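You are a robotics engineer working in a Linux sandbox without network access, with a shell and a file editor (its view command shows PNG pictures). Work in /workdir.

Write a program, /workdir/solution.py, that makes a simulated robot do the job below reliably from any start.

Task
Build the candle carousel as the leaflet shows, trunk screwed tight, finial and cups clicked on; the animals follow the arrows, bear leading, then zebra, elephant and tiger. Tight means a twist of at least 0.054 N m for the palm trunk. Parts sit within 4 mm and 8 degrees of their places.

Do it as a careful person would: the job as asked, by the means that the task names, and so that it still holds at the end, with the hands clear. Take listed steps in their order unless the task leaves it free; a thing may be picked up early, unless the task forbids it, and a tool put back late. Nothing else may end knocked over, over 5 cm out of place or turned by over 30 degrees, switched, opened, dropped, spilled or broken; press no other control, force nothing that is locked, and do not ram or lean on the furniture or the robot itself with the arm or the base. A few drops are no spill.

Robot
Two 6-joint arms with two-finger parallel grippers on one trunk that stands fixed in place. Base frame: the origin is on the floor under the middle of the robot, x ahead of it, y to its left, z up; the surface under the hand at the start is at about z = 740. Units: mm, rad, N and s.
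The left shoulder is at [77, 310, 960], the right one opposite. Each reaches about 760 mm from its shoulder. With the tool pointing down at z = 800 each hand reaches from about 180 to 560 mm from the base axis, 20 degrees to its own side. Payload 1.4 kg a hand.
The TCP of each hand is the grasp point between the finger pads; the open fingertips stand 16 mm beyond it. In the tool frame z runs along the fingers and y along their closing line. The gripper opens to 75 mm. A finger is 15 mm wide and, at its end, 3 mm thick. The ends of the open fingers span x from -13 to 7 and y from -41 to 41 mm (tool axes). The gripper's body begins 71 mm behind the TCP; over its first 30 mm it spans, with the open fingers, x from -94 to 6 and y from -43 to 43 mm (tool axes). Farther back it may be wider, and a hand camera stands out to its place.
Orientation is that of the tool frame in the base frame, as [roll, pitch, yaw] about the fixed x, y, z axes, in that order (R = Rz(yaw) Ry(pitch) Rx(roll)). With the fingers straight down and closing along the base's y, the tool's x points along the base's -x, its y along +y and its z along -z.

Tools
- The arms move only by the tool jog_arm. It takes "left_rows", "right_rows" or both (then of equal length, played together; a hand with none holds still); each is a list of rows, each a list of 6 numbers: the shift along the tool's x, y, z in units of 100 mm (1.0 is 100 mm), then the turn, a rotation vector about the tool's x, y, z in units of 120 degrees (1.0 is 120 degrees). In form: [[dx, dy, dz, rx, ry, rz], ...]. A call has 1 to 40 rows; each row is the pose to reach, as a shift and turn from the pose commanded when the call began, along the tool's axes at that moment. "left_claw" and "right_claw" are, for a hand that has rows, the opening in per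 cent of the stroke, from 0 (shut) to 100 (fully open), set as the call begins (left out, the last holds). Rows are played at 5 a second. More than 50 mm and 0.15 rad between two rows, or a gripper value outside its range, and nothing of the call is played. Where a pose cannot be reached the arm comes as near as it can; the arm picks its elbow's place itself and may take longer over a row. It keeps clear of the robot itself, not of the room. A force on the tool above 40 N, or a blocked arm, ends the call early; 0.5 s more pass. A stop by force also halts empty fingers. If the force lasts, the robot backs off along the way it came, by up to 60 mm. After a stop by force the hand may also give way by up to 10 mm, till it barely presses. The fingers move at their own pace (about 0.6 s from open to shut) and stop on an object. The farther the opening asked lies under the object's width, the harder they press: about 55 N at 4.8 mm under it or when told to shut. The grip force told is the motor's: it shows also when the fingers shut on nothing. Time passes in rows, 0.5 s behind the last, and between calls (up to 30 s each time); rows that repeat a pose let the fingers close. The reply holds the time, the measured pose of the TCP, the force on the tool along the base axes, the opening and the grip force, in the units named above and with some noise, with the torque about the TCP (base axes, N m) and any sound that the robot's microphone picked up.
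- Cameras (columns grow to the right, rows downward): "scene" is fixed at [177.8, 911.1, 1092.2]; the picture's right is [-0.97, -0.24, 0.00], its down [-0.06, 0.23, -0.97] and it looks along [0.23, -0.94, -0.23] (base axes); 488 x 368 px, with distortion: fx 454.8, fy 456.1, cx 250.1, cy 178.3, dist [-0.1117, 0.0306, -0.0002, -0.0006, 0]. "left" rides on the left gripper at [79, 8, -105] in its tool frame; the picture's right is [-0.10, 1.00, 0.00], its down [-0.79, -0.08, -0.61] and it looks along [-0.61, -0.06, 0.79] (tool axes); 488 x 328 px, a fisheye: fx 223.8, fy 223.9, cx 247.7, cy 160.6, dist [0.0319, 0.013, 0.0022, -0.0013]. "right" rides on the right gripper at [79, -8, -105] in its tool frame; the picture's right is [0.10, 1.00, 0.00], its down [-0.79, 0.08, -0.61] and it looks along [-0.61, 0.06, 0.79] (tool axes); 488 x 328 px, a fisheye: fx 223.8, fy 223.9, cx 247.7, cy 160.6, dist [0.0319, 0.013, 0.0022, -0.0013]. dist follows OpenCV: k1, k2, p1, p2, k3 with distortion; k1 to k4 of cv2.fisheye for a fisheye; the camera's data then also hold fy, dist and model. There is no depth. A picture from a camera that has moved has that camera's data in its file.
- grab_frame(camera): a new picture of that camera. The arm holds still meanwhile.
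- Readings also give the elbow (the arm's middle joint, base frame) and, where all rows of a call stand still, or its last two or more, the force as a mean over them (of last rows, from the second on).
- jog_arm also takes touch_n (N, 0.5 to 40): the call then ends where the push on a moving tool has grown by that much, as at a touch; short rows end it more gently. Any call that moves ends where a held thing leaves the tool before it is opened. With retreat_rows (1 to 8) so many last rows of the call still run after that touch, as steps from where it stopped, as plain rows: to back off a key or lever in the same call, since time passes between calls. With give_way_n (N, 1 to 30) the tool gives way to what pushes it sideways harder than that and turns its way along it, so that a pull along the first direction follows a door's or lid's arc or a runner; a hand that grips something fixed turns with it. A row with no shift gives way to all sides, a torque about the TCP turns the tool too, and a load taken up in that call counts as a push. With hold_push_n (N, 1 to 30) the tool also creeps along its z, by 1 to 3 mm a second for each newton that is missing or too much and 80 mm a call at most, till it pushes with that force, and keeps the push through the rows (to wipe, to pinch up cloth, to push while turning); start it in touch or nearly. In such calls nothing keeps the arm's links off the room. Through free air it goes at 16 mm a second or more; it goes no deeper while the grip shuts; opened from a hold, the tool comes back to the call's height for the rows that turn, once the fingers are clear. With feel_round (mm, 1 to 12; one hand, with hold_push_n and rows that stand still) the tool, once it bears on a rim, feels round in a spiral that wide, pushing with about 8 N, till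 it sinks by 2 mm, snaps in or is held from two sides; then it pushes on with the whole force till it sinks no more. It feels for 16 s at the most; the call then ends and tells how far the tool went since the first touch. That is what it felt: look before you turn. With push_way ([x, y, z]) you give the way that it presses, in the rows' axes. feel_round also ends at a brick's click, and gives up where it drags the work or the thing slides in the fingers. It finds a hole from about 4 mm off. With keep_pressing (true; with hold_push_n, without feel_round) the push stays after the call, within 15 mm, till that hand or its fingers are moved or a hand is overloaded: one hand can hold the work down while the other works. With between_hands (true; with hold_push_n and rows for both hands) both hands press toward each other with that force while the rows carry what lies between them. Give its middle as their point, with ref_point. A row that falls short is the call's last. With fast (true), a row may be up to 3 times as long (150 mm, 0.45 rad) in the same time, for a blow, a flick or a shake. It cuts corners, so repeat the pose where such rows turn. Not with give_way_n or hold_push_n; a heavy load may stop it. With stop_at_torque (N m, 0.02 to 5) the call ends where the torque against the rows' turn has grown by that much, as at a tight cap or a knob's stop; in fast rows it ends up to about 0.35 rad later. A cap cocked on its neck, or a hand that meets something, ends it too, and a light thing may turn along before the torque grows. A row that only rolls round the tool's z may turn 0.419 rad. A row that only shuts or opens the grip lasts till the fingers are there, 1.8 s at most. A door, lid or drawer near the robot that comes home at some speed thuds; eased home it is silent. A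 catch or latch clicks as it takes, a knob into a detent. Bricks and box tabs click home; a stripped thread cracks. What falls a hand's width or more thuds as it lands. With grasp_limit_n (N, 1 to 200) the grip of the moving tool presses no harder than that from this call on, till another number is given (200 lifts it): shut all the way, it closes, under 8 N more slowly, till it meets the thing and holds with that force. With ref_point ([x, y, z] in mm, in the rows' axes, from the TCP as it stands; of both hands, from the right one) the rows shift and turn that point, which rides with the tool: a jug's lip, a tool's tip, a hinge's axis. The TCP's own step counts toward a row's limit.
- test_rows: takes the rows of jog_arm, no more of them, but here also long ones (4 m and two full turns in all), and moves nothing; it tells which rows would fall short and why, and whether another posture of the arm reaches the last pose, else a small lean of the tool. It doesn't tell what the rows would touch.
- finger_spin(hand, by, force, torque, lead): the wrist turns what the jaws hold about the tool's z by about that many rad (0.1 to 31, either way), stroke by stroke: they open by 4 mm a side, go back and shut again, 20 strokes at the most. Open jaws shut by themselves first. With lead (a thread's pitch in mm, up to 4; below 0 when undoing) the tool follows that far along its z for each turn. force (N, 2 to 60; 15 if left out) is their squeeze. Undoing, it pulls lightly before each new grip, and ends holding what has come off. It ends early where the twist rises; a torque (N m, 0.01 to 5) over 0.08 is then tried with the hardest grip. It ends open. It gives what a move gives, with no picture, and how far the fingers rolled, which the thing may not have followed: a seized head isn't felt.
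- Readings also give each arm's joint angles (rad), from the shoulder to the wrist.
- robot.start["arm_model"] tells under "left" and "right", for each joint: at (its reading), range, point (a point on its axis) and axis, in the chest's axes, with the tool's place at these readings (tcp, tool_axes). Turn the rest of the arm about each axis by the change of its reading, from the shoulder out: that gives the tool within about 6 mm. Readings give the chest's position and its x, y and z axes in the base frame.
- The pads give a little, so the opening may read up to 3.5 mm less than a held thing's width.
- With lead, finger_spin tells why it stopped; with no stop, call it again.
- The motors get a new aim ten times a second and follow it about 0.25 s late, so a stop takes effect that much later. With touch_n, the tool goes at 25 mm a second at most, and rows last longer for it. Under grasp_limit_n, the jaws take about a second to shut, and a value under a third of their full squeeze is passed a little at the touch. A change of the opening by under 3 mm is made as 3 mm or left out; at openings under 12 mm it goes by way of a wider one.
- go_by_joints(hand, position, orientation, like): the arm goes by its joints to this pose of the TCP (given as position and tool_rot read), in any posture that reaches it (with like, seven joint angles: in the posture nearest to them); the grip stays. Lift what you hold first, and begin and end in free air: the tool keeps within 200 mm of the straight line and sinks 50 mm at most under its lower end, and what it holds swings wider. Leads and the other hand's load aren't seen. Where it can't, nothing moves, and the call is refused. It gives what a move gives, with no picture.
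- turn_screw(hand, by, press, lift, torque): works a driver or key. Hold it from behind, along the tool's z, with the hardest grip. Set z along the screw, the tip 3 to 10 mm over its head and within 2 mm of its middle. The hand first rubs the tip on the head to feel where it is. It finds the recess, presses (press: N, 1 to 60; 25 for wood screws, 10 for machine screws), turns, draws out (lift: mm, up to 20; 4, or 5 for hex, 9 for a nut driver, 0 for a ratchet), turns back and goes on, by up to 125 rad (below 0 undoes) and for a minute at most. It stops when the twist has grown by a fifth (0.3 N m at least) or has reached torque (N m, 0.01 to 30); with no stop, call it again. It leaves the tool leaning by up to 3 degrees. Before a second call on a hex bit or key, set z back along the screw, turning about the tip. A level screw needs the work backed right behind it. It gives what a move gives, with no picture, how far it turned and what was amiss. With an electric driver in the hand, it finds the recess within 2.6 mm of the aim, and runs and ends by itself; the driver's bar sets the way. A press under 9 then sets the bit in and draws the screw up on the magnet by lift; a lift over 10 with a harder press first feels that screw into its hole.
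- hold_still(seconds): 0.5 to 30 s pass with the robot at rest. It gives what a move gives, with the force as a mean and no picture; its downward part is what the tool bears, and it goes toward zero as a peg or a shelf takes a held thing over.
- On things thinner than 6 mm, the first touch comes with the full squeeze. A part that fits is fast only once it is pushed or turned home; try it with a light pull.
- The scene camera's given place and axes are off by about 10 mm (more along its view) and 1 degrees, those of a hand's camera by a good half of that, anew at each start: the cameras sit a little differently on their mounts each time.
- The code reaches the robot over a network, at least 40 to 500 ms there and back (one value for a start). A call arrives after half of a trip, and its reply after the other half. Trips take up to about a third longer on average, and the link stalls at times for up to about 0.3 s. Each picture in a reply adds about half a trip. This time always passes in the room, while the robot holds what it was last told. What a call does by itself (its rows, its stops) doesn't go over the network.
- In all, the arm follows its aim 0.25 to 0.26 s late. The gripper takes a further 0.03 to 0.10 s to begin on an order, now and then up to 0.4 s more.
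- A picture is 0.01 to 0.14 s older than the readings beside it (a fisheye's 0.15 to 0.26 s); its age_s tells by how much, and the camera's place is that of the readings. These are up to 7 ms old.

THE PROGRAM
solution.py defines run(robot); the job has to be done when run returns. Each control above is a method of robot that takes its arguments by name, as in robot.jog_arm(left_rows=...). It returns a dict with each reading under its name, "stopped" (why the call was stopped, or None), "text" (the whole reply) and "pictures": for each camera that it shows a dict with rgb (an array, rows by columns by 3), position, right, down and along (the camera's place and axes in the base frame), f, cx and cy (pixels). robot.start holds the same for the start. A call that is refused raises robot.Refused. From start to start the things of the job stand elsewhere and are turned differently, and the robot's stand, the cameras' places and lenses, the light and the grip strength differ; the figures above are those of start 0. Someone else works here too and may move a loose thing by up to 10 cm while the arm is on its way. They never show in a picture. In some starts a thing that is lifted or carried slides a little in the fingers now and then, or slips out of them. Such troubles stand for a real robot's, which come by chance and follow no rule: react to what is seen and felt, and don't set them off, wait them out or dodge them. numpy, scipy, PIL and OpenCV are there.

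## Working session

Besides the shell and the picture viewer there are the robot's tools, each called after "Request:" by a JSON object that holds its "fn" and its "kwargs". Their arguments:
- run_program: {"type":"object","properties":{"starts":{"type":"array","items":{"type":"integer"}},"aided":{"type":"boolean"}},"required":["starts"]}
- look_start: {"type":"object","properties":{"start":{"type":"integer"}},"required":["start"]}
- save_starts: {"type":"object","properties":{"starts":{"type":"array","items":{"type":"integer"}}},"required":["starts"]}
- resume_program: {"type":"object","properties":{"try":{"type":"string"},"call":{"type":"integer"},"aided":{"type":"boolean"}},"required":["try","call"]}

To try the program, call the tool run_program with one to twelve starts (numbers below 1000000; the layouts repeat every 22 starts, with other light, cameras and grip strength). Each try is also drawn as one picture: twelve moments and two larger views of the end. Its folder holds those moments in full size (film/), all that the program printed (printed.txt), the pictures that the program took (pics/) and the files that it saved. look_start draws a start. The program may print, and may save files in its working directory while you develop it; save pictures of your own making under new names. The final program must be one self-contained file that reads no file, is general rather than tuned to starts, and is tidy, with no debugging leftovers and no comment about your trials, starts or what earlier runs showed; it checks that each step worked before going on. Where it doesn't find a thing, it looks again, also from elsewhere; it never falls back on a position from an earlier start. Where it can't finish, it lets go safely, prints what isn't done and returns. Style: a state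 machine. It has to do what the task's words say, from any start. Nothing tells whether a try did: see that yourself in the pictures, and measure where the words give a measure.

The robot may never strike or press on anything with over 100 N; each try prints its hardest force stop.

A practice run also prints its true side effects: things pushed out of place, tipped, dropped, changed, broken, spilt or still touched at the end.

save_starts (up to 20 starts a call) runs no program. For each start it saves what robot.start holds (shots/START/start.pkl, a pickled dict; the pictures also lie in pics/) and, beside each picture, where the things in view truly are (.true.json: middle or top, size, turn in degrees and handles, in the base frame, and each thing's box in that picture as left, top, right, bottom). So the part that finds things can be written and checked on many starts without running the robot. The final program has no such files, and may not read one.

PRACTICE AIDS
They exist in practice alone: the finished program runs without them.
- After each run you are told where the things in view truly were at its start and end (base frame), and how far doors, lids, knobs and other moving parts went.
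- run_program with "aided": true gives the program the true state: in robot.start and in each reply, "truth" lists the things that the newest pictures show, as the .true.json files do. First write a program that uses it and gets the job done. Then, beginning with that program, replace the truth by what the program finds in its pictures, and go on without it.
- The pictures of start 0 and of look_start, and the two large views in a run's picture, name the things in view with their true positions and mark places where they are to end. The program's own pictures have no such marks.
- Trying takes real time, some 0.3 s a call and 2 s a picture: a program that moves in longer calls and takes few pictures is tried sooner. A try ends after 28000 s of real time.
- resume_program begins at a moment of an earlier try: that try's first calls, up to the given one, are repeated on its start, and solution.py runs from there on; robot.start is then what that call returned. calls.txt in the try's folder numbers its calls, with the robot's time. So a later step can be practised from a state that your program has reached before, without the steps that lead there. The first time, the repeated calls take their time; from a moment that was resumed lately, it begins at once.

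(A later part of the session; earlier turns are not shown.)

```bash
cd /workdir && cat src/c_*.py src/d_*.py
```

```text
# -------------------------------------------------------- self-calibration

JOINT_SLACK = np.array([0.8, 0.5, 0.5, 0.5, 0.6, 0.5]) * 1e-3


def features(shot):
    """Rays and descriptors of the corners that a picture shows beside the hand."""
    sift = cv2.SIFT_create(contrastThreshold=0.015, enable_precise_upscale=True)
    points, codes = sift.detectAndCompute(cv2.cvtColor(shot.rgb, cv2.COLOR_RGB2GRAY),
                                          (~hand_mask(shot, 6)).astype(np.uint8))
    small = [i for i, point in enumerate(points) if point.size < 10]
    if len(small) < 2:
        return np.tile(UP, (2, 1)), np.zeros((2, 128), np.float32)
    codes = codes[small]
    return shot.lens.rays(np.array([points[i].pt for i in small])), np.sqrt(codes / codes.sum(1, keepdims=True))


def match_features(codes):
    """Pairs of feature numbers that look alike, counted through all pictures."""
    first = np.cumsum([0] + [len(c) for c in codes])
    pairs = []
    for i in range(len(codes)):
        for j in range(i):
            alike = codes[i] @ codes[j].T
            rows, best = np.arange(len(alike)), alike.argmax(1)
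            mutual = alike.argmax(0)[best] == rows
            score = alike[rows, best]
            alike[rows, best] = 0
            good = mutual & (1 - score < 0.55 * (1 - alike.max(1)))
            pairs.append(np.stack([first[i] + rows[good], first[j] + best[good]], 1))
    return np.vstack(pairs)


def link_tracks(shots, shot_of, rays, pairs, tolerance):
    """Joins the pairs whose rays meet into points seen thrice or more."""
    origins = np.array([s.place for s in shots])[shot_of]
    ways = np.einsum("nij,nj->ni", np.array([s.axes for s in shots])[shot_of], rays)
    a, b = pairs.T
    normal, base = np.cross(ways[a], ways[b]), origins[b] - origins[a]
    square = np.maximum((normal ** 2).sum(1), 1e-9)
    along_a = (np.cross(base, ways[b]) * normal).sum(1) / square
    along_b = (np.cross(base, ways[a]) * normal).sum(1) / square
    end_a, end_b = origins[a] + ways[a] * along_a[:, None], origins[b] + ways[b] * along_b[:, None]
    meet = ((np.minimum(along_a, along_b) > 60) & (np.maximum(along_a, along_b) < 1000)
            & (norm(end_a - end_b) < tolerance * (along_a + along_b) / 2) & (end_a[:, 2] > TABLE - 20 - 800 * tolerance))
    graph = sparse.coo_matrix((np.ones(meet.sum()), (a[meet], b[meet])), shape=(len(rays),) * 2)
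    label = sparse.csgraph.connected_components(graph, directed=False)[1]
    key = label * len(shots) + shot_of
    keep = np.bincount(key)[key] == 1
    keep &= np.bincount(label[keep], minlength=label.max() + 1)[label] >= 3
    point_of = np.unique(label[keep], return_inverse=True)[1]
    across = np.eye(3) - ways[keep, :, None] * ways[keep, None]
    matrices = sum_by(point_of, across) + 1e-6 * np.eye(3)
    targets = sum_by(point_of, np.einsum("nij,nj->ni", across, origins[keep]))
    return keep, point_of, np.linalg.solve(matrices, targets[..., None])[..., 0]


def sum_by(index, values, count=None):
    total = np.zeros((count or index.max() + 1,) + values.shape[1:])
    np.add.at(total, index, values)
    return total


def adjust_bundle(shots, calibrations, shot_of, point_of, rays, points, scale):
    """One Gauss-Newton step on the calibrations, the pictures' joints and the points."""
    count, focal = len(shots), shots[0].lens.focal[0]
    to_point = points[point_of] - np.array([s.place for s in shots])[shot_of]
    way = unit(to_point)
    seen = np.einsum("nij,nj->ni", np.array([s.axes for s in shots])[shot_of], rays)
    error = (way - seen) * focal
    weight = (1 / (1 + (norm(error) / scale) ** 2) / max(0.7 * scale, 0.5))[:, None, None]
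    by_point = weight * (np.eye(3) - way[:, :, None] * way[:, None]) * (focal / norm(to_point))[:, None, None]
    by_camera = np.concatenate([-by_point, weight * skew(seen) * focal], 2)
    weighted = error[..., None] * weight
    point_inverse = np.linalg.inv(sum_by(point_of, by_point.mT @ by_point) + 1e-6 * np.eye(3))
    point_slope = sum_by(point_of, by_point.mT @ weighted)[..., 0]
    coupling = np.zeros((count, 6, len(points), 3))
    coupling[shot_of, :, point_of, :] = by_camera.mT @ by_point
    eased = np.einsum("apj,pjk->apk", coupling.reshape(6 * count, -1, 3), point_inverse).reshape(6 * count, -1)
    coupling = coupling.reshape(6 * count, -1)
    normal = linalg.block_diag(*sum_by(shot_of, by_camera.mT @ by_camera, count)) - eased @ coupling.T
    slope = sum_by(shot_of, by_camera.mT @ weighted, count).ravel() - eased @ point_slope.ravel()

    size = len(Calibration.USUAL)
    link = np.zeros((6 * count, 2 * size + 6 * count))
    for i, shot in enumerate(shots):
        calibration = shot.calibration
        tcp, tool = forward(shot.side, shot.true_joints)
        by_joint = jacobian(shot.side, shot.true_joints, tcp + tool @ calibration.mount()[0])
        by_tilt = np.vstack([np.cross(np.eye(2, 3), shot.place - calibration.middle).T, np.eye(3, 2)])
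        by_value = np.hstack([by_joint, np.kron(np.eye(2), shot.tool), np.eye(6, 3), by_tilt])
        by_value[:3, :6] -= calibration.lever
        first = size * SIDES.index(shot.side)
        link[6 * i:6 * i + 6, first:first + size] = by_value
        link[6 * i:6 * i + 6, 2 * size + 6 * i:2 * size + 6 * i + 6] = by_joint
    state = np.concatenate([c.values for c in calibrations] + [s.slack for s in shots])
    usual = np.r_[np.tile(Calibration.USUAL, 2), np.zeros(6 * count)]
    prior = np.r_[np.tile(Calibration.SPREAD, 2), np.tile(JOINT_SLACK, count)] ** -2
    step = -np.linalg.solve(link.T @ normal @ link + np.diag(prior), link.T @ slope + prior * (state - usual))
    state += step
    for calibration, values in zip(calibrations, state[:2 * size].reshape(2, size)):
        calibration.values = values
    for shot, slack in zip(shots, state[2 * size:].reshape(count, 6)):
        shot.slack = slack
        shot.locate()
    pull = point_slope + (coupling.T @ (link @ step)).reshape(-1, 3)
    return points - np.einsum("pjk,pk->pj", point_inverse, pull), norm(error)


def calibrate(shots, calibrations):
    """Fits both arms' calibrations to the pictures; gives each picture's count of agreeing corners."""
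    rays, codes = zip(*(features(s) for s in shots))
    shot_of = np.repeat(np.arange(len(shots)), [len(r) for r in rays])
    rays, pairs = np.vstack(rays), match_features(codes)
    for tolerance, scales in ((0.12, (30, 20, 12, 8, 5, 3, 2)), (0.012, (2, 1.5, 1, 1, 1))):
        keep, point_of, points = link_tracks(shots, shot_of, rays, pairs, tolerance)
        for scale in scales:
            points, error = adjust_bundle(shots, calibrations, shot_of[keep], point_of, rays[keep], points, scale)
    return np.bincount(shot_of[keep][error < 1], minlength=len(shots))


def level(shots, calibrations, feet):
    """Tilts and lifts both arms' frames so that points known to lie on the table do; gives that plane."""
    design = np.c_[np.ones(len(feet)), feet[:, :2] - [450, -100]]
    weights = np.ones(len(feet))
    for _ in range(6):
        weighted = design.T * weights / 0.5 ** 2
        plane = np.linalg.solve(weighted @ design + np.diag(np.array([6.0, 0.01, 0.01]) ** -2), weighted @ (feet[:, 2] - TABLE))
        weights = 1 / (1 + (feet[:, 2] - TABLE - design @ plane) ** 2)
    tilt, pivot = np.array([-plane[2], plane[1], 0.0]), np.array([450, -100, TABLE + plane[0]])
    for calibration in calibrations:
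        calibration.values[12:15] += np.cross(tilt, calibration.middle - pivot) - plane[0] * UP
        calibration.values[15:] += tilt[:2]
    for shot in shots:
        shot.locate()
    return plane

# ------------------------------------------------------------------ shapes

class Solid:
    """An anticlockwise outline in x and z, spun round z or drawn out to both sides along y."""

    CELL, BORDER = 0.25, 24.0

    def __init__(self, outline, half_width=None, at=(0, 0, 0), plain=False):
        self.outline, self.half_width, self.at = np.array(outline, float), half_width, np.array(at, float)
        whole = self.outline
        if half_width is None and whole[:, 0].min() == 0:
            whole = np.where(whole[:, :1] == 0, whole - [3, 0], whole)
        self.low, self.high = whole.min(0) - self.BORDER, whole.max(0) + self.BORDER
        inside = np.zeros(np.ceil((self.high - self.low) / self.CELL).astype(int)[::-1] + 1, np.uint8)
        cv2.fillPoly(inside, [np.round((whole - self.low) / self.CELL * 16).astype(np.int32)], 1, shift=4)
        outer, inner = (cv2.distanceTransform(m, cv2.DIST_L2, cv2.DIST_MASK_PRECISE) for m in (1 - inside, inside))
        self.field = (outer - inner + inside) * self.CELL
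        self.edges = np.zeros((0, 4, 3)) if plain else self.spun_edges() if half_width is None else self.drawn_edges()
        self.edges[:, 0] += self.at
        reach = np.abs(self.outline[:, 0]).max()
        across = reach if half_width is None else half_width
        self.box = self.at + [[-reach, -across, self.outline[:, 1].min()], [reach, across, self.outline[:, 1].max()]]

    def skin(self, spacing):
        """Points spread over its surface."""
        points = []
        for start, run, _, _ in self.sides():
            for point in np.linspace(start, start + run, int(np.ceil(norm(run) / spacing)), endpoint=False):
                if self.half_width is None:
                    count = 4 * int(np.ceil(point[0] * np.pi / 2 / spacing)) or 1
                    points += list(rot_z(np.arange(count) * 2 * np.pi / count) @ point)
                else:
                    points += [point + [0, y, 0] for y in (-self.half_width, self.half_width)]
        return self.at + points

    def sides(self):
        """For each side of the outline: its start and run, its normal and that of the side before."""
        start = np.insert(self.outline, 1, 0, axis=1)
        run = np.roll(start, -1, 0) - start
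        normal = unit(np.cross(run, [0, 1, 0])) * -1
        return zip(start, run, normal, np.roll(normal, 1, 0))

    def spun_edges(self):
        """Bits of edge as rows of: middle, run, and the normals of the two faces that meet there."""
        count = int(np.clip(self.outline[:, 0].max() * 5, 24, 160))
        step = 2 * np.pi / count
        bits = []
        for start, run, normal, before in self.sides():
            if start[0] > 0:
                bits.append([start, [0, start[0] * step, 0], normal, before])
            if run[2] != 0 and start[0] + run[0] / 2 > 0:
                bits += [[p, r, rot_z(step / 2) @ normal, rot_z(-step / 2) @ normal] for p, r in cut(start, run)]
        return np.vstack([np.array(bits) @ rot_z(step * k).T for k in range(count)])

    def drawn_edges(self):
        out = np.array([0.0, 1.0, 0.0])
        bits = []
        for start, run, normal, before in self.sides():
            bits += [[p, r, normal, before] for p, r in cut(start - self.half_width * out, 2 * self.half_width * out)]
            for way in (out, -out):
                bits += [[p, r, normal, way] for p, r in cut(start + self.half_width * way, run)]
        return np.array(bits)

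    def distance(self, points):
        p = points - self.at
        flat = np.stack([np.hypot(p[:, 0], p[:, 1]) if self.half_width is None else p[:, 0], p[:, 2]], 1)
        near = np.clip(flat, self.low, self.high)
        column, row = ((near - self.low) / self.CELL + 0.5).astype(int).T
        distance = self.field[row, column] + norm(flat - near)
        if self.half_width is None:
            return distance
        beside = np.abs(p[:, 1]) - self.half_width
        return np.where(np.minimum(distance, beside) > 0, np.hypot(distance, beside), np.maximum(distance, beside))


def cut(start, run):
    """A straight line in bits, each as its middle and its run."""
    count = int(np.clip(np.ceil(norm(run) / 1.3), 1, 50))
    return [(start + run * (k + 0.5) / count, run / count) for k in range(count)]


def drawing(corners, z):
    """The edges of a closed figure on a level face."""
    start = np.insert(np.array(corners, float), 2, z, axis=1)
    return np.array([[p, r, UP, UP] for a, b in zip(start, np.roll(start, -1, 0)) for p, r in cut(a, b - a)])


def rod(radius, top, bottom=0.0, **rest):
    return Solid([(0, bottom), (radius, bottom), (radius, top), (0, top)], **rest)


def tube(radius, bore, top):
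    return Solid([(bore, 0), (radius, 0), (radius, top), (bore, top)])


def pin(radius, top, bottom, bevel, **rest):
    return Solid([(0, bottom), (radius, bottom), (radius, top - bevel), (radius - bevel, top), (0, top)], **rest)


def block(length, width, height, **rest):
    return Solid([(-length / 2, 0), (length / 2, 0), (length / 2, height), (-length / 2, height)], width / 2, **rest)


class Shape:
    """Solids and drawn figures that make up a part; its origin is the middle of its underside."""

    def __init__(self, *solids, figures=()):
        self.solids = solids
        self.edges = np.vstack([s.edges for s in solids] + list(figures))
        bend = (self.edges[:, 2] * self.edges[:, 3]).sum(1)
        self.sharp = (bend < 0.8) | (np.arange(len(bend)) >= sum(len(s.edges) for s in solids))
        self.box = np.array([np.min([s.box[0] for s in solids], 0), np.max([s.box[1] for s in solids], 0)])
        self.height = self.box[1, 2]
        self.skins = [s.skin(6 + norm(np.ptp(self.box, axis=0)) / 25) for s in solids]
        self.skin = np.vstack(self.skins)

    def distance(self, points):
        return np.min([s.distance(points) for s in self.solids], 0)


def animal(outline):
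    return Shape(block(30, 16, 8), Solid(outline, 6.0))


QUARTERS = np.arange(4) * np.pi / 2
BASE_TOP, STUD_RADIUS, STUD_TOP = 18.0, 78.0, 27.0
DISC_TOP, POCKET_FLOOR, POCKET_RADIUS, HUB_TOP = 11.0, 4.0, 36.0, 33.5
WOOD_TOP = 68.0
RACK_TOP, RACK_FLOOR = 18.0, 8.0
POCKET = np.array([[-8.3, -15.3], [8.3, -15.3], [8.3, 15.3], [-8.3, 15.3]]) + [POCKET_RADIUS, 0]

RACK_HOLES = np.array([[x, -25.0] for x in (-102.5, -52.5, -2.5, 47.5)])
CIRCLE = np.array([heading(a)[:2] for a in np.arange(20) * np.pi / 10])

SHAPES = {
    "rack": Shape(block(249, 92, RACK_TOP), figures=[drawing(9.3 * CIRCLE + hole, RACK_TOP) for hole in RACK_HOLES]),
    "base": Shape(Solid([(0, 0), (98, 0), (98, 13), (93, BASE_TOP), (0, BASE_TOP)]), pin(3, 60, BASE_TOP, 1),
                  *(pin(3, STUD_TOP, BASE_TOP, 0.8, at=STUD_RADIUS * heading(a + np.pi / 4)) for a in QUARTERS)),
    "collar": Shape(tube(10, 3.25, 16)),
    "turntable": Shape(rod(54, DISC_TOP), pin(10, HUB_TOP, DISC_TOP, 0.6), pin(3, 43, HUB_TOP, 0.8),
                       figures=[drawing(POCKET @ rot_z(a)[:2, :2].T, DISC_TOP) for a in QUARTERS]),
    "bear": animal([(-14.3, 8), (-5.5, 8), (-5, 15), (3, 15.5), (3.5, 8), (12, 8), (11.5, 20), (22, 23), (22.2, 25),
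                    (20.5, 28.5), (16.5, 30), (15, 35), (12, 35.3), (10, 32.5), (4, 35.5), (-8, 34.8), (-15.3, 30.5),
                    (-16.5, 18.5)]),
    "zebra": animal([(-14, 8), (-8.8, 8), (-8, 21.2), (5.8, 21.2), (6.6, 8), (11.2, 8), (11.5, 24.2), (14.4, 34),
                     (19.6, 30.5), (22, 33.2), (12.2, 45.5), (4.7, 33), (-11, 33), (-13.8, 31), (-16.2, 26),
                     (-17.2, 19.3), (-14.3, 21.2)]),
    "elephant": animal([(-15, 8), (-7.2, 8), (-6.5, 17.3), (2.2, 17.2), (2.5, 8), (9.6, 8), (10, 23.2), (15.6, 24.2),
                        (17.4, 11.7), (21, 11.7), (22.2, 22.7), (20.5, 33.5), (15.2, 39.8), (8.4, 40.4), (3.5, 37.5),
                        (-8.2, 37.8), (-15, 33.5), (-17.4, 24.7)]),
    "tiger": animal([(-13.5, 8), (-7.9, 8), (-6.9, 17.2), (6.7, 17.2), (7.7, 8), (13.3, 8), (13.4, 21.5), (19, 22.5),
                     (22, 25.5), (21.3, 29.5), (18, 32), (16.5, 34.5), (11, 29.5), (-12.5, 28.7), (-16, 27.8),
                     (-18.4, 35.6), (-20.7, 34.6), (-18.4, 25.3), (-14.5, 22.8)]),
    "trunk": Shape(rod(8.6, WOOD_TOP), pin(3, 130, WOOD_TOP, 1)),
    "crown": Shape(tube(8, 3.3, 22), rod(36, 9, plain=True)),
    "fan": Shape(tube(11, 3.3, 28), rod(66, 13, plain=True)),
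    "finial": Shape(Solid([(3.2, 0), (9, 0), (9, 3), (6, 4.5), (6, 7), (8, 10), (9.7, 12.7), (10.2, 15.5), (9.7, 18.3),
                           (8, 21.2), (5.5, 23.4), (2.8, 25.2), (0, 27.5), (0, 10), (3.2, 10)])),
    "cup": Shape(Solid([(3.2, 0), (8.2, 0), (8.2, 11), (14, 12.5), (14, 13.7), (8.7, 12.8), (8.7, 30), (6.9, 30), (6.9, 14), (0, 14),
                        (0, 10), (3.2, 10)])),
    "candle": Shape(Solid([(0, 0), (6.5, 0), (6.5, 53), (1.5, 62), (0, 62)])),
}
FAN_ON_ROD = Shape(*SHAPES["fan"].solids, pin(3, 38, 28, 1))


class Thing:
    """A shape at a place."""

    def __init__(self, name, position, axes=np.eye(3), shape=None):
        self.name, self.position, self.axes = name, np.array(position, float), axes
        self.shape = shape or SHAPES[name]
        self.seat, self.fast = None, False

    def point(self, local):
        return self.position + np.asarray(local, float) @ self.axes.T

    def middle(self):
        return self.point(self.shape.box.mean(0))

    def yaw(self):
        return bearing(self.axes[:, 0])

    def moved(self, position=None, axes=None):
        return Thing(self.name, self.position if position is None else position,
                     self.axes if axes is None else axes, self.shape)

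    def take(self, other):
        """Adopts another's pose."""
        self.position, self.axes = other.position, other.axes

    def bounds(self):
        skin = self.axes @ self.shape.skin.T
        return self.position + skin.min(1) - 1, self.position + skin.max(1) + 1

    def distance(self, points, limit):
        """How far each of some points lies outside it, up to the limit."""
        limit, near = np.broadcast_to(limit, len(points)), np.arange(len(points))
        low, high = self.bounds()
        for k in (2, 1, 0):
            near = near[np.abs(points[near, k] - (low[k] + high[k]) / 2) < (high[k] - low[k]) / 2 + limit[near]]
        distance = limit.astype(float)
        if len(near):
            distance[near] = np.minimum(self.shape.distance((points[near] - self.position) @ self.axes), limit[near])
        return distance
```

```bash
cd /workdir && cat src/e_fit.py src/e_paint.py
```

```text
# -------------------------------------------- fitting shapes to the pictures

SIGHT_STEPS = np.cumsum(np.r_[1.0, np.geomspace(0.9, 11, 24)])
TONES = np.array([[0.35, 0.45, 0.2], [1.3, -1.3, 0], [0.0, 1.0, -1.0]], np.float32)   # lightness and two hues
SAMPLE = 0.5                                                                          # pixels
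SPREAD = np.random.default_rng(0).normal(size=(1200, 6))


def sample(image, pixels):
    pixels = pixels.astype(np.float32)
    flat = cv2.remap(image, pixels[..., 0].reshape(len(pixels), -1), pixels[..., 1].reshape(len(pixels), -1),
                     cv2.INTER_LINEAR, borderMode=cv2.BORDER_REPLICATE)
    return flat.reshape(pixels.shape[:-1] + image.shape[2:])


def in_view(shot, points):
    """Which points lie inside the picture and are not behind the hand."""
    pixels = np.round(shot.pixels(points)).astype(int)
    inside = ((pixels > 2) & (pixels < shot.lens.size - 3)).all(-1)
    pixels = np.clip(pixels, 0, shot.lens.size - 1)
    in_hand = (points - shot.tcp) @ shot.tool
    before_fingers = (norm(in_hand) < 70) & ((np.abs(in_hand[..., 1]) < shot.width / 2 + 1.5) | (in_hand[..., 0] > FINGER_FRONT))
    return inside & (~shot.covered[pixels[..., 1], pixels[..., 0]] | before_fingers)


def unhidden(shot, points, things):
    """Which points none of the things hides."""
    seen = np.ones(len(points), bool)
    if len(points):
        sight = (points[:, None] + unit(shot.place - points)[:, None] * SIGHT_STEPS[:, None]).reshape(-1, 3)
        low, high = sight.min(0), sight.max(0)
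        for thing in things:
            middle = thing.middle()
            if norm(middle - np.clip(middle, low, high)) < norm(np.ptp(thing.shape.box, axis=0)) / 2:
                seen &= thing.distance(sight, 0.1).reshape(len(points), -1).min(1) > -0.2
    return seen


def visible_edges(shot, thing, others):
    """The middles and runs of the bits of a thing's edges that a picture shows."""
    edges = thing.shape.edges
    to_camera = (shot.place - thing.position) @ thing.axes - edges[:, 0]
    facing = np.einsum("nki,ni->nk", edges[:, 2:], to_camera) > 0
    edges = edges[(facing[:, 0] != facing[:, 1]) | (facing[:, 0] & thing.shape.sharp)]
    points = thing.point(edges[:, 0])
    keep = in_view(shot, points)
    stride = keep.sum() // 260 + 1
    edges, points = edges[keep][::stride] @ thing.axes.T, points[keep][::stride]
    keep = unhidden(shot, points + 0.3 * unit(edges[:, 2] + edges[:, 3]), [thing] + others)
    return points[keep], stride * edges[keep, 1]


class Trace:
    """How sharply a picture changes on short lines across the edges that a thing would show there."""

    def __init__(self, shot, points, runs, pivot, reach):
        sight = points.mean(0) - shot.place
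        self.wobble = (0.2 + 0.002 * norm(sight)) ** 2 * np.eye(3) + 0.012 ** 2 * np.outer(sight, sight)
        pixels = shot.pixels(points)
        run = shot.pixels(points + runs / 2) - shot.pixels(points - runs / 2)
        along = unit(run)
        self.across = along[:, ::-1] * [1, -1]
        self.weights = np.minimum(norm(run), 3.0) / 3
        shifts = np.stack([((shot.pixels(points + 0.1 * e) - pixels) * self.across).sum(1) for e in np.eye(3)], 1) * 10
        self.slopes = np.hstack([shifts, np.cross(points - pivot, shifts)])
        self.offsets = np.arange(-reach, reach + SAMPLE / 2, SAMPLE)
        lines = pixels[:, None] + self.across[:, None] * self.offsets[:, None]
        colour = sum(sample(shot.rgb, lines + k * along[:, None]).astype(np.float32) for k in (-1, 0, 1)) / 3
        change = norm(ndimage.gaussian_filter1d(np.log(colour + 25) @ TONES.T, 1.3, axis=1, order=1)) / SAMPLE
        self.strength = change / (change + 0.07)
        self.strength[sample(shot.covered.view(np.uint8), lines) > shot.covered.view(np.uint8)[
            tuple(np.round(pixels[:, ::-1]).astype(int).T)][:, None]] = 0.2
        middle = self.strength[:, 1:-1]
        rise, fall = middle - self.strength[:, :-2], middle - self.strength[:, 2:]
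        clarity = ((rise > 0) & (fall >= 0)) * np.clip(middle - 0.15, 0, 0.45) / 0.45
        peaks = np.arange(len(middle))[:, None], np.argsort(-clarity, axis=1)[:, :int(reach / 3) + 2]
        self.clarity, rise, fall = clarity[peaks], rise[peaks], fall[peaks]
        self.places = self.offsets[peaks[1] + 1] + SAMPLE / 2 * np.clip((rise - fall) / np.maximum(rise + fall, 1e-6), -1, 1)

    def scores(self, steps, blur):
        """How well the edges would lie after each of some small moves."""
        table = ndimage.gaussian_filter1d(self.strength, blur / SAMPLE, axis=1)
        table -= ndimage.gaussian_filter1d(self.strength, (2 * blur + 1.5) / SAMPLE, axis=1)
        rows = np.arange(len(table))[::2]
        index = (steps @ self.slopes[rows].T / SAMPLE).astype(np.float32) + np.float32(len(self.offsets) / 2)
        return table.take(index.clip(0, len(self.offsets) - 1).astype(np.int32) + rows * len(self.offsets)) @ self.weights[rows]

    def nearest(self, step, width):
        """For each line the offset of the edge nearest to where a move puts it, and how clear that edge is."""
        merit = self.clarity * np.exp(-0.5 * ((self.places - (self.slopes @ step)[:, None]) / width) ** 2)
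        best = np.arange(len(merit)), merit.argmax(1)
        return self.places[best], merit[best]

    def equations(self, step, width):
        """Normal equations for the move, from the edges nearest to where a move puts them."""
        offsets, merit = self.nearest(step, width)
        weighted = self.slopes.T * merit * self.weights / 0.6 ** 2
        return weighted @ self.slopes, weighted @ offsets


def refine(traces, step, stiffness, total):
    """Pulls a move onto the edges, each picture being allowed to sit a little off; gives merit, move and stiffness."""
    own = np.zeros((len(traces), 6))
    for width in (1.5, 1.0, 0.8):
        normals, targets = map(np.array, zip(*(t.equations(step + o, width) for t, o in zip(traces, own))))
        give = np.linalg.inv(normals[:, :3, :3] + np.linalg.inv([t.wobble for t in traces]))
        ease = normals[:, :, :3] @ give
        normal = (normals - ease @ normals[:, :3]).sum(0) + stiffness
        step = np.linalg.solve(normal, (targets - np.matvec(ease, targets[:, :3])).sum(0) - stiffness @ total)
        own[:, :3] = np.matvec(give, targets[:, :3] - normals[:, :3] @ step)
    return sum(t.nearest(step + o, 0.8)[1] @ t.weights for t, o in zip(traces, own)), step, normal


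def doubt(shift, turn_z=0.0, rise=None, tilt=0.0):
    """A covariance of a pose: shifts in mm, turns in rad."""
    return np.diag([shift, shift, shift if rise is None else rise, tilt, tilt, turn_z]) ** 2 + 1e-10 * np.eye(6)


def fit(thing, shots, prior, others=(), pivot=None):
    """The pose near a thing's own that suits the pictures best.

    The result carries its covariance and its match: the share of its edges that the pictures bear out.
    """
    pivot = thing.middle() if pivot is None else pivot
    root, stiffness = np.linalg.cholesky(prior), np.linalg.inv(prior)
    total, posed = np.zeros(6), thing.moved()
    posed.match, posed.evidence, posed.covariance = 0.0, 0.0, prior
    for search in (1.0, 0.25, 0.0):
        centre = pivot + total[:3]
        traces = []
        for shot in shots:
            points, runs = visible_edges(shot, posed, list(others))
            if len(points) >= 8:
                scale = shot.lens.focal[0] / norm(points - shot.place).min()
                swing = np.sqrt(prior.diagonal()[:3].max() + prior.diagonal()[3:].max() * norm(points - centre).max() ** 2)
                traces.append(Trace(shot, points, runs, centre, np.ceil(4 + min(2.5 * search * swing * scale, 26))))
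        if not traces:
            return posed
        starts = [np.zeros(6)]
        if search:
            steps = search * SPREAD[:int(search * len(SPREAD))] @ root.T
            lines = np.vstack([t.slopes for t in traces])
            apart = lines.T @ lines / len(lines)
            scores = sum(t.scores(steps, np.clip(search * np.sqrt(np.trace(apart @ prior)) / 5, 0.4, 1.5)) for t in traces)
            for _ in range(5 if search == 1 else 2):
                starts.append(steps[np.argmax(scores)])
                scores[((steps - starts[-1]) @ apart * (steps - starts[-1])).sum(1) < 1.5] = -np.inf
        merit, step, normal = max((refine(traces, start, stiffness, total) for start in starts),
                                  key=lambda r: r[0] * (1 - 0.01 * (total + r[1]) @ stiffness @ (total + r[1])))
        total += step
        posed = thing.moved(pivot + total[:3] + turn(total[3:]) @ (thing.position - pivot), turn(total[3:]) @ thing.axes)
        posed.evidence = sum(t.weights.sum() for t in traces)
        posed.match, posed.covariance = merit / posed.evidence, np.linalg.inv(normal)
    return posed


def best_fit(guesses, shots, others=(), pivot=None):
    """Fits poses, each with its doubt; a later one has to suit clearly better to be taken."""
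    best = None
    for pose, prior in guesses:
        seen = fit(pose, shots, prior, others, pivot)
        if best is None or seen.match > best.match + 0.05:
            best = seen
    return best

# ------------------------------------------------------------------ colours

HUES = np.array([[1 / 3, 1 / 3, 1 / 3], [0.98, -1.26, 0.23], [0, 1, -1]], np.float32)   # lightness, redness, yellowness

# Ranges of these three, counted from the table's own.
PAINTS = {"table": ((-1.2, 0.5), (-0.06, 0.07), (-0.09, 0.09)),
          "white": ((0.0, 1.5), (-0.07, 0.04), (-0.1, -0.02)),
          "grey": ((-1.2, 0.45), (-0.09, 0.02), (-0.25, -0.09)),
          "pine": ((-0.5, 0.6), (0.03, 0.12), (0.12, 0.3)),
          "brass": ((-1.7, 1.0), (-0.15, 0.17), (0.33, 1.8)),
          "brown": ((-1.7, 0.0), (0.14, 0.35), (-0.02, 0.44)),
          "orange": ((-1.4, 0.5), (0.33, 0.53), (0.36, 1.5)),
          "red": ((-1.5, 0.3), (0.5, 1.5), (-0.1, 0.5)),
          "green": ((-1.7, 0.2), (-1.2, -0.3), (0.15, 1.0))}
PAINT_NUMBER = {paint: k + 1 for k, paint in enumerate(PAINTS)}


def hues(rgb):
    return np.log(rgb.astype(np.float32) + 8) @ HUES.T


def table_hue(shots):
    """The colour of the table in one camera's pictures: the commonest that is nearly grey."""
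    points = np.stack(np.meshgrid(np.arange(300, 640, 8.0), np.arange(-440, 220, 8.0), TABLE), -1).reshape(-1, 3)
    seen = np.vstack([hues(sample(s.rgb, s.pixels(points)))[in_view(s, points) & (unit(s.place - points)[:, 2] > 0.45)]
                      for s in shots])
    hue = np.array([0, -0.2, 0.11])
    for width in (0.2, 0.12, 0.07, 0.05):
        hue = np.median(seen[norm((seen - hue)[:, 1:]) < width], 0)
    return hue


def paint_numbers(shot):
    """For each pixel the number of its paint, or 0."""
    if shot.paints is None:
        colours = hues(cv2.GaussianBlur(shot.rgb.astype(np.float32), (0, 0), 0.8)) - shot.calibration.table_hue.astype(np.float32)
        shot.paints = np.zeros(shot.rgb.shape[:2], np.uint8)
        for paint, ranges in PAINTS.items():
            shot.paints[cv2.inRange(colours, *np.transpose(ranges)) > 0] = PAINT_NUMBER[paint]
        shot.paints[shot.paints == PAINT_NUMBER["table"]] = 0
        smooth = ndimage.gaussian_gradient_magnitude(colours[..., 0], 1.0) < 0.022
        patches, count = ndimage.label(ndimage.binary_opening(smooth & (cv2.inRange(colours, *np.transpose(PAINTS["table"])) > 0),
                                                              iterations=2))
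        plain = np.bincount(patches.ravel(), norm(colours[..., 1:]).ravel() < 0.035)
        is_table = (plain > 400) & (plain > 0.25 * np.bincount(patches.ravel())) & (np.arange(count + 1) > 0)
        grown = ndimage.binary_dilation(is_table[patches], iterations=4, mask=norm(colours[..., 1:]) < 0.04)
        shot.paints[grown] = PAINT_NUMBER["table"]
    return shot.paints


def votes(shots, points, numbers=paint_numbers):
    """For each paint the share of the pictures that show it at some points; near and steep views count more."""
    flat = points.reshape(-1, 3).astype(np.float32)
    tally = np.zeros((len(PAINTS) + 1, len(flat)), np.float32)
    for shot in shots:
        sight = flat - shot.place.astype(np.float32)
        weights = (200 * sight[:, 2] / norm(sight) ** 2) ** 2
        rows = np.flatnonzero((weights > 0.03) & (sight[:, 2] < -30))
        pixels = np.round(shot.lens.pixels(sight[rows] @ shot.axes.astype(np.float32))).astype(int)
        inside = ((pixels >= 0) & (pixels < shot.lens.size)).all(1)
        rows, (u, v) = rows[inside], pixels[inside].T
        tally[numbers(shot)[v, u], rows] += weights[rows] * ~shot.covered[v, u]
    return dict(zip(PAINTS, (tally[1:] / (tally.sum(0) + 0.05)).reshape(-1, *points.shape[:-1])))
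```

```bash
cd /workdir && cat src/e_see.py src/f_arm.py
```

```text
# ------------------------------------------------------------ finding things

ANIMALS = ("bear", "zebra", "elephant", "tiger")
PAINTS_OF = {"base": ["brown"], "rack": ["pine"], "turntable": ["pine", "brass"], "fan": ["pine", "red"], "crown": ["green"],
             "trunk": ["brown"], "candle": ["red"], "collar": ["brass"], "finial": ["brass"], "cup": ["brass"],
             "bear": ["brown"], "zebra": ["white"], "elephant": ["grey"], "tiger": ["orange"]}
FALLEN = {"collar": [90], "cup": [67, 108, 180], "finial": [85], "candle": [90], "trunk": [90],
          **{name: [-87, 87] for name in ANIMALS}}   # the tilts, in degrees, at which a part can rest beside upright
TOPS = {"rack": [RACK_TOP, RACK_FLOOR], "base": [BASE_TOP], "turntable": [DISC_TOP]}
FOURFOLD = ("base", "turntable")


def resting(name, spot, axes, floor=TABLE):
    """A part lying or standing on a floor with its middle over a spot."""
    thing = Thing(name, [0, 0, 0], axes)
    return thing.moved(np.r_[spot[:2] - thing.middle()[:2], floor - thing.bounds()[0][2] - 1])


def is_round(name, axes):
    """Whether a part that rests so looks the same from all sides."""
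    return name not in ANIMALS + FOURFOLD + ("rack",) and abs(axes[2, 2]) > 0.98


def nearest_shots(shots, point, count):
    seeing = [shot for shot in shots if in_view(shot, point[None])[0]]
    return sorted(seeing, key=lambda shot: norm(shot.place - point))[:count]


def floors_at(spot, things):
    """The heights on which something could rest at a spot."""
    floors, bare = [], True
    for thing in things:
        if thing.name in TOPS:
            gap = thing.distance(np.array([[*spot[:2], thing.position[2] + 6]]), 10)[0]
            floors += [thing.position[2] + top for top in TOPS[thing.name] if gap < 5]
            bare &= gap > -5
    return floors + [TABLE] * bool(bare)


@cache
def template(name, tilt):
    """Points on top of a resting part, and points in a band around it."""
    thing = resting(name, np.zeros(2), rot_x(np.radians(tilt)), 0.0)
    low, high = thing.bounds()
    cell = np.sqrt(np.prod((high - low)[:2])) / 10
    pad = 3 * cell + 4
    grid = np.stack(np.meshgrid(*(np.arange(a - pad, b + pad, cell) for a, b in zip(low[:2], high)),
                                np.arange(1, high[2], 1.5), indexing="ij"), -1)
    inside = thing.distance(grid.reshape(-1, 3), 5).reshape(grid.shape[:3]) < 0.8
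    tops = np.concatenate([grid[:, :, 0, :2], (inside * grid[..., 2]).max(2, keepdims=True) - 2], -1)
    off = ndimage.distance_transform_edt(~inside.any(2)) * cell
    band = tops[(off > 3) & (off < 4 + 2 * cell)]
    band[:, 2] = np.median(tops[off == 0, 2])
    return tops[off == 0], band


def silhouette(shot, things):
    mask = np.zeros(shot.rgb.shape[:2], np.uint8)
    for thing in things:
        for skin in thing.shape.skins:
            cv2.fillConvexPoly(mask, np.int32(16 * cv2.convexHull(np.float32(shot.pixels(thing.point(skin))))), 1, shift=4)
    return mask


def overlap(thing, shots):
    """How well a thing's outline and the patch of its paint cover each other in some pictures, from 0 to 1."""
    shares = []
    for shot in shots:
        outline = silhouette(shot, [thing])
        around = cv2.distanceTransform(1 - outline, cv2.DIST_L2, 3) < 0.4 * np.sqrt(outline.sum())
        painted = sum(paint_numbers(shot) == PAINT_NUMBER[paint] for paint in PAINTS_OF[thing.name]).astype(np.uint8)
        painted = cv2.erode(cv2.dilate(painted, disc(3)), disc(2))[around & ~shot.covered] > 0
        inside = outline[around & ~shot.covered] > 0
        shares.append((painted & inside).sum() / max((painted | inside).sum(), 1))
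    return np.median(shares) if shares else 0.0


class Chart:
    """Which paints the pictures agree on, over a patch of the table and at several heights."""

    CELL = np.array([3.0, 3.0, 8.0])

    def __init__(self, shots, low, high):
        self.shots = shots
        self.corner = np.r_[low, TABLE + 5]
        self.grid = np.stack(np.meshgrid(*map(np.arange, self.corner, np.r_[high, TABLE + 62], self.CELL), indexing="ij"), -1)
        self.votes = votes(shots, self.grid)

    def covers(self, point):
        return (point[:2] > self.corner[:2] + 15).all() and (point[:2] < self.grid[-1, -1, 0, :2] - 15).all()

    def field(self, name, known):
        """The votes for a part's paints, but for those that known things account for."""
        field = sum(self.votes[paint] for paint in PAINTS_OF[name])
        for thing in known:
            if set(PAINTS_OF[thing.name]) & set(PAINTS_OF[name]):
                outline = cv2.convexHull(((thing.point(thing.shape.skin) - self.corner) / self.CELL)[:, 1::-1].round().astype(np.int32))
                field[ndimage.binary_dilation(cv2.fillConvexPoly(np.zeros(field.shape[:2], np.uint8), outline, 1))] = 0
        return field

    def peaks(self, field, size, count):
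        """The middles of the strongest patches of some size."""
        blur = [size / 4 / self.CELL[0]] * 2 + [0]
        height = (ndimage.gaussian_filter(field, blur) - ndimage.gaussian_filter(field, np.multiply(blur, 2.2))).max(2)
        top = (height == ndimage.maximum_filter(height, int(size / self.CELL[0]) | 1)) & (height > 0.04)
        return self.grid[top][np.argsort(-height[top])[:count], 0]

    def poses(self, name, field, spot, known):
        """The ways a part could rest near a spot, each with how well the paints bear it out."""
        rng, found = np.random.default_rng(0), []
        for tilt in [0] + FALLEN.get(name, []):
            on, band = template(name, tilt)
            points, size = np.vstack([on, band]), np.ptp(on[:, :2])
            weights = np.r_[np.full(len(on), 1 / len(on)), np.full(len(band), -1 / len(band))]
            yaws = [0.0] if is_round(name, rot_x(np.radians(tilt))) or name in FOURFOLD else QUARTERS
            for floor in floors_at(spot, known):
                for yaw in yaws:
                    best = np.r_[spot[:2], yaw]
                    for spread in (1.0, 0.4, 0.15):
                        tries = best + spread * rng.uniform(-1, 1, (100, 3)) * [size / 4, size / 4, 0.7 * (len(yaws) > 1)]
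                        places = points @ rot_z(tries[:, 2]).mT + np.insert(tries[:, None, :2], 2, floor, axis=2)
                        cells = np.clip(np.round((places - self.corner) / self.CELL).astype(int), 0, np.array(field.shape) - 1)
                        scores = field[tuple(np.moveaxis(cells, -1, 0))] @ weights
                        best = tries[scores.argmax()]
                    pose = resting(name, best, rot_z(best[2]) @ rot_x(np.radians(tilt)), floor)
                    found.append((scores.max() * (1 if (tilt == 0) != (name == "finial") else 0.7), pose))
        return sorted(found, key=lambda pair: -pair[0])

    def find(self, names, known, rise=0.5):
        """The parts of these names that can be made out beside the known things."""
        sightings = []
        for name in dict.fromkeys(names):
            field = self.field(name, known)
            alike = sum(PAINTS_OF[other] == PAINTS_OF[name] for other in names)
            size = np.sqrt(np.prod(np.ptp(template(name, 0)[0][:, :2], axis=0)))
            spots = [self.poses(name, field, spot, known)[:4] for spot in self.peaks(field, size, alike + 10)]
            for poses in sorted(spots, key=lambda poses: -poses[0][0])[:alike + 3]:
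                if name in FOURFOLD:
                    poses = [(poses[0][0], poses[0][1].moved(axes=rot_z(yaw))) for yaw in np.arange(8) * np.pi / 16]
                for score, pose in poses:
                    if score > max(0.7 * poses[0][0], 0.4 * max(other[0][0] for other in spots), 0.1):
                        prior = doubt(2.5, 0.0 if is_round(name, pose.axes) else 0.07 if name in TOPS else 0.2, rise)
                        shots = nearest_shots(self.shots, pose.middle(), 6)
                        seen = fit(pose, shots, prior, known)
                        seen.floor = pose.bounds()[0][2] + 1
                        seen.score = overlap(seen, shots)
                        seen.merit = seen.match + seen.score - 0.1 * (pose.axes[2, 2] < 0.98 and name != "finial")
                        sightings.append(seen)
        self.sightings = sightings  # DBG
        return assign(names, [seen for seen in sightings if seen.match > 0.4])


def assign(names, sightings):
    """The best choice of one sighting for each name, no two of them at one place."""
    places = []
    for seen in sorted(sightings, key=lambda seen: -seen.merit):
        place = next((p for p in places if norm((p[0].middle() - seen.middle())[:2]) < 17), None)
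        if place is None:
            places.append(place := [])
        place.append(seen)
    table = [[next((seen for seen in place if seen.name == name), None) for place in places] for name in names]
    gains = np.array([[max(seen.merit - 0.9, 0) if seen else 0 for seen in row] for row in table])
    return [table[i][j] for i, j in zip(*optimize.linear_sum_assignment(gains, maximize=True)) if gains[i, j] > 0]


def refit_all(things, shots, rise):
    for thing in things:
        prior = doubt(2, 0.0 if is_round(thing.name, thing.axes) else 0.05, rise)
        thing.take(fit(thing, nearest_shots(shots, thing.middle(), 8), prior, [t for t in things if t is not thing]))


def level_by(things, shots, calibrations):
    """Levels the arms' frames by where things were found to rest, and sets those on their floors."""
    floors = np.array([thing.floor for thing in things])
    feet = np.array([[*thing.middle()[:2], thing.bounds()[0][2] + 1] for thing in things])
    level(shots, calibrations, feet - np.outer(floors - TABLE, UP))
    for thing in things:
        thing.position = thing.position + (thing.floor - thing.bounds()[0][2] - 1) * UP
    refit_all(things, shots, 0.3)


class Clutter:
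    """Whatever the pictures show on and beside the table that is no part of the job."""

    CELL, LOW_THINGS = 6.0, 130.0
    CORNER, END = np.array([60.0, -690.0, TABLE + 2]), np.array([900.0, 660.0, TABLE + 480])

    def __init__(self, shots, things):
        def numbers(shot):
            return np.where(cv2.dilate(silhouette(shot, things), disc(4)), PAINT_NUMBER["table"], paint_numbers(shot))

        xs, ys, zs = map(np.arange, self.CORNER, self.END, [self.CELL] * 3)
        levels = np.arange(0, 170, 12.0)
        seen = votes(shots, np.stack(np.meshgrid(xs, ys, zs[0] + levels, indexing="ij"), -1), numbers)
        through = seen.pop("table")
        bare = through[..., 0] > 0.3
        front = np.argmax(bare[:, np.abs(ys) < 400].mean(1) > 0.7)
        wall = np.argmax(bare[front + 5:front + 65].mean(0) > 0.5)
        self.front = xs[front]
        taken = ndimage.binary_opening(~bare, np.ones((3, 3)), border_value=1)
        taken[:front + 3] = taken[:, :wall + 2] = False
        blobs, count = ndimage.label(taken)
        taken &= (ndimage.mean(sum(seen.values())[..., 0], blobs, range(count + 1)) > 0.15)[blobs]
        blocked = np.cumprod(through < 0.4, 2).sum(2) * taken
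        tall = ndimage.binary_opening(blocked == len(levels), np.ones((5, 5)), border_value=1) & taken
        tall = ndimage.binary_propagation(tall & (xs > self.front + 520)[:, None], mask=tall)
        self.heights = ndimage.grey_dilation(np.minimum(12.0 * blocked, self.LOW_THINGS), 3)
        self.heights[ndimage.binary_dilation(tall, iterations=2, mask=taken)] = self.heights[:, :wall] = np.inf
        self.field = np.float32(ndimage.distance_transform_edt(zs - TABLE > self.heights[..., None]) - 0.5) * self.CELL

    def distance(self, points, limit):
        cells = ((points - self.CORNER) / self.CELL).clip(0, np.array(self.field.shape) - 1).T
        distance = self.field[tuple(np.int32(cells + 0.5))].astype(float)
        near = distance < limit + self.CELL
        distance[near] = ndimage.map_coordinates(self.field, cells[:, near], order=1)
        return np.minimum(distance, limit)

# -------------------------------------------------------------------- arms

STIFFNESS = np.array([82, 100, 60, 9, 9, 6.5])           # of the joints' motors, N m per rad
FRICTION = np.array([5, 9, 12, 13, 7, 6]) * 1e-3         # how far a moving joint usually trails its aim, rad
STEP = np.array([0.8, 0.9, 1.0, 1.2, 1.5, 3.0]) * 1e-3   # smaller joint moves are not worth trying
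FIRST_JOINT = np.eye(6)[0]


class Trouble(Exception):
    """A step did not go as it should."""


class Link:
    """The robot's controls; keeps the arms' readings and counts the clicks that were heard."""

    def __init__(self, robot):
        self.robot, self.clicks = robot, 0
        self.arms = [Arm(self, side) for side in SIDES]
        for arm in self.arms:
            arm.read(robot.start)

    def call(self, control, **arguments):
        try:
            reply = getattr(self.robot, control)(**arguments)
        except self.robot.Refused as refusal:
            raise Trouble(f"{control} was refused: {refusal}") from refusal
        if "t" in reply:
            self.clicks += "snap" in (reply.get("heard") or "")
            for arm in self.arms:
                arm.read(reply)
        return reply


class Arm:
    """Moves one hand to true poses, making up for its calibration, softness and friction."""

    def __init__(self, link, side):
        self.link, self.side, self.calibration = link, side, Calibration(side)
        self.joints, self.goal, self.play = None, None, 0.0
        self.lag = np.array([-FRICTION, FRICTION]) / 2
        self.way = np.zeros(6, int)
        self.held = None   # the part in the fingers, placed in the tool's axes

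    def read(self, reply):
        q, way = reply[self.side + "_joint angles"], 1 if self.side == "right" else -1
        joints = np.array([way * q[0], q[1], q[3] - np.pi / 2, q[4] - np.pi / 2, -way * (q[5] - np.pi / 2), -way * q[6]])
        if self.joints is None:
            self.joints, self.aim = joints, joints
        self.play = np.clip(self.play - (joints[0] - self.joints[0]), -PLAY, PLAY)
        self.joints, self.width = joints, reply[self.side + "_width"]
        self.force = np.array(reply[self.side + "_contact_force"])  # DBG
        self.locate()

    def locate(self):
        self.true_joints = self.calibration.true_joints(self.joints + FIRST_JOINT * self.play)
        self.tcp, self.tool = self.calibration.forward(self.true_joints)

    def load(self):
        """The held part at its place in the room."""
        return self.held.moved(self.tcp + self.tool @ self.held.position, self.tool @ self.held.axes)

    def solve(self, positions, axes):
        """True joint angles for poses, and whether the arm gets there."""
        joints, reach = self.calibration.inverse(np.asarray(positions, float), axes)
        return joints, (reach > 1.5) & (travel_left(joints - self.calibration.values[:6]) > 0.04)

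    def line(self, position, axes, pace):
        """True joint angles along a straight line to a pose, in steps of pace mm."""
        twist = turn_between(self.tool, axes)
        count = int(max(1, np.ceil(norm(position - self.tcp) / pace), np.ceil(norm(twist) / 0.1)))
        shares = np.arange(1, count + 1)[:, None] / count
        path, reached = self.solve(self.tcp + (position - self.tcp) * shares, turn(twist * shares) @ self.tool)
        if not reached[-1]:
            raise Trouble(f"the {self.side} hand cannot reach {np.round(position)}")
        return path

    def drive(self, aims, opening=None):
        """Plays motor aims, in rows that the robot takes."""
        claw = {} if opening is None else {self.side + "_claw": float(np.clip(opening / 0.75, 0, 100))}
        aims = in_steps(self.side, np.vstack([self.aim, aims]), 45, 0.14)
        for first in range(0, len(aims), 40):
            origin, axes = forward(self.side, self.aim)
            places, tools = forward(self.side, aims[first:first + 40])
            rows = np.c_[(places - origin) @ axes / 100, turn_between(np.eye(3), axes.T @ tools) / np.radians(120)]
            reply = self.link.call("jog_arm", **{self.side + "_rows": rows.tolist()}, **claw)
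            self.aim = aims[first:first + 40][-1]
            if reply["stopped"] or "out of reach" in reply["text"]:
                self.aim, self.goal = self.joints, (self.tcp, self.tool)
                raise Trouble(reply["stopped"] or f"a pose was out of the {self.side} hand's reach")

    def give(self, true_joints, push):
        """How far the motors' aims must lead for the tool to push down with so many newtons."""
        return -push * jacobian(self.side, true_joints)[..., 2, :] / 1000 * (1 / STIFFNESS + SAG)

    def follow(self, path, push=0.0, learn=True):
        """Goes through true joint angles, each joint led by its friction, and pushing down with so many newtons."""
        self.goal = self.calibration.forward(path[-1])
        at, aim, aims, moved = self.joints + FIRST_JOINT * self.play, self.aim, [], np.zeros(6, bool)
        for wanted in self.calibration.motor_joints(path):
            moving = np.abs(wanted - at) > STEP
            self.way = np.where(moving, wanted > at, self.way)
            lead = self.lag[self.way, range(6)] + FIRST_JOINT * (2 * self.way - 1) * PLAY
            at, aim, moved = np.where(moving, wanted, at), np.where(moving, wanted + lead, aim), moved | moving
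            aims.append(aim)
        if push:
            aims = list(np.array(aims) + self.give(path, push)) + aims[-1:]
        self.drive(aims + aims[-1:])
        if learn and not push:
            seen = np.clip(self.aim - self.joints, -3 * FRICTION, 3 * FRICTION)
            self.lag[self.way, range(6)] += 0.4 * moved * (seen - self.lag[self.way, range(6)])

    def glide(self, position, axes=None, pace=15.0, learn=True):
        self.follow(self.line(position, self.goal[1] if axes is None else axes, pace), learn=learn)

    def settle(self, tolerance, tries=3):
        goal = self.goal
        for _ in range(tries):
            if norm((goal[0] - self.tcp) * [1, 1, 0.5]) > tolerance:
                self.glide(*goal)
        return self.tcp - goal[0]

    def relax(self):
        """Takes back whatever the motors lead by beyond their friction."""
        easy = np.clip(self.aim, self.joints - 0.7 * FRICTION, self.joints + 0.7 * FRICTION)
        self.drive(np.linspace(self.aim, easy, 4)[[1, 2, 3, 3]])

    def grip(self, opening):
        self.drive([self.aim], opening)

    def anchor(self):
        """Commands the pose that the hand has, in free air, by the robot's own means, so that the motors' aim is known."""
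        aim = self.joints
        position, axes = forward(self.side, aim)
        self.link.call("go_by_joints", hand=self.side, position=position.tolist(),
                       orientation=Rotation.from_matrix(axes).as_euler("xyz").tolist())
        self.aim, self.goal = aim, (self.tcp, self.tool)

    def swing(self, position, axes):
        """Goes straight by its joints to a pose, high over everything."""
        self.follow(in_steps(self.side, [self.true_joints, self.solve(position, axes)[0]], 44, 0.13), learn=False)

    def look(self):
        picture = self.link.call("grab_frame", camera=self.side)["pictures"][self.side]
        joints = joints_of_picture(self.side, picture) + FIRST_JOINT * self.play
        return Shot(picture["rgb"], Lens(picture), self.calibration, joints, self.width)


def in_steps(side, corners, shift, swing):
    """Joint angles on the way from the first of some corners through the others, in bounded steps of the tool."""
    steps = []
    for start, end in zip(corners, corners[1:]):
        count = 1
        while True:
            between = np.linspace(start, end, count + 1)
            places, tools = forward(side, between)
            excess = max(norm(np.diff(places, axis=0)).max() / shift, norm(turn_between(tools[:-1], tools[1:])).max() / swing)
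            if excess <= 1:
                break
            count = int(np.ceil(count * excess))
        steps.append(between[1:])
    return np.vstack(steps)
```

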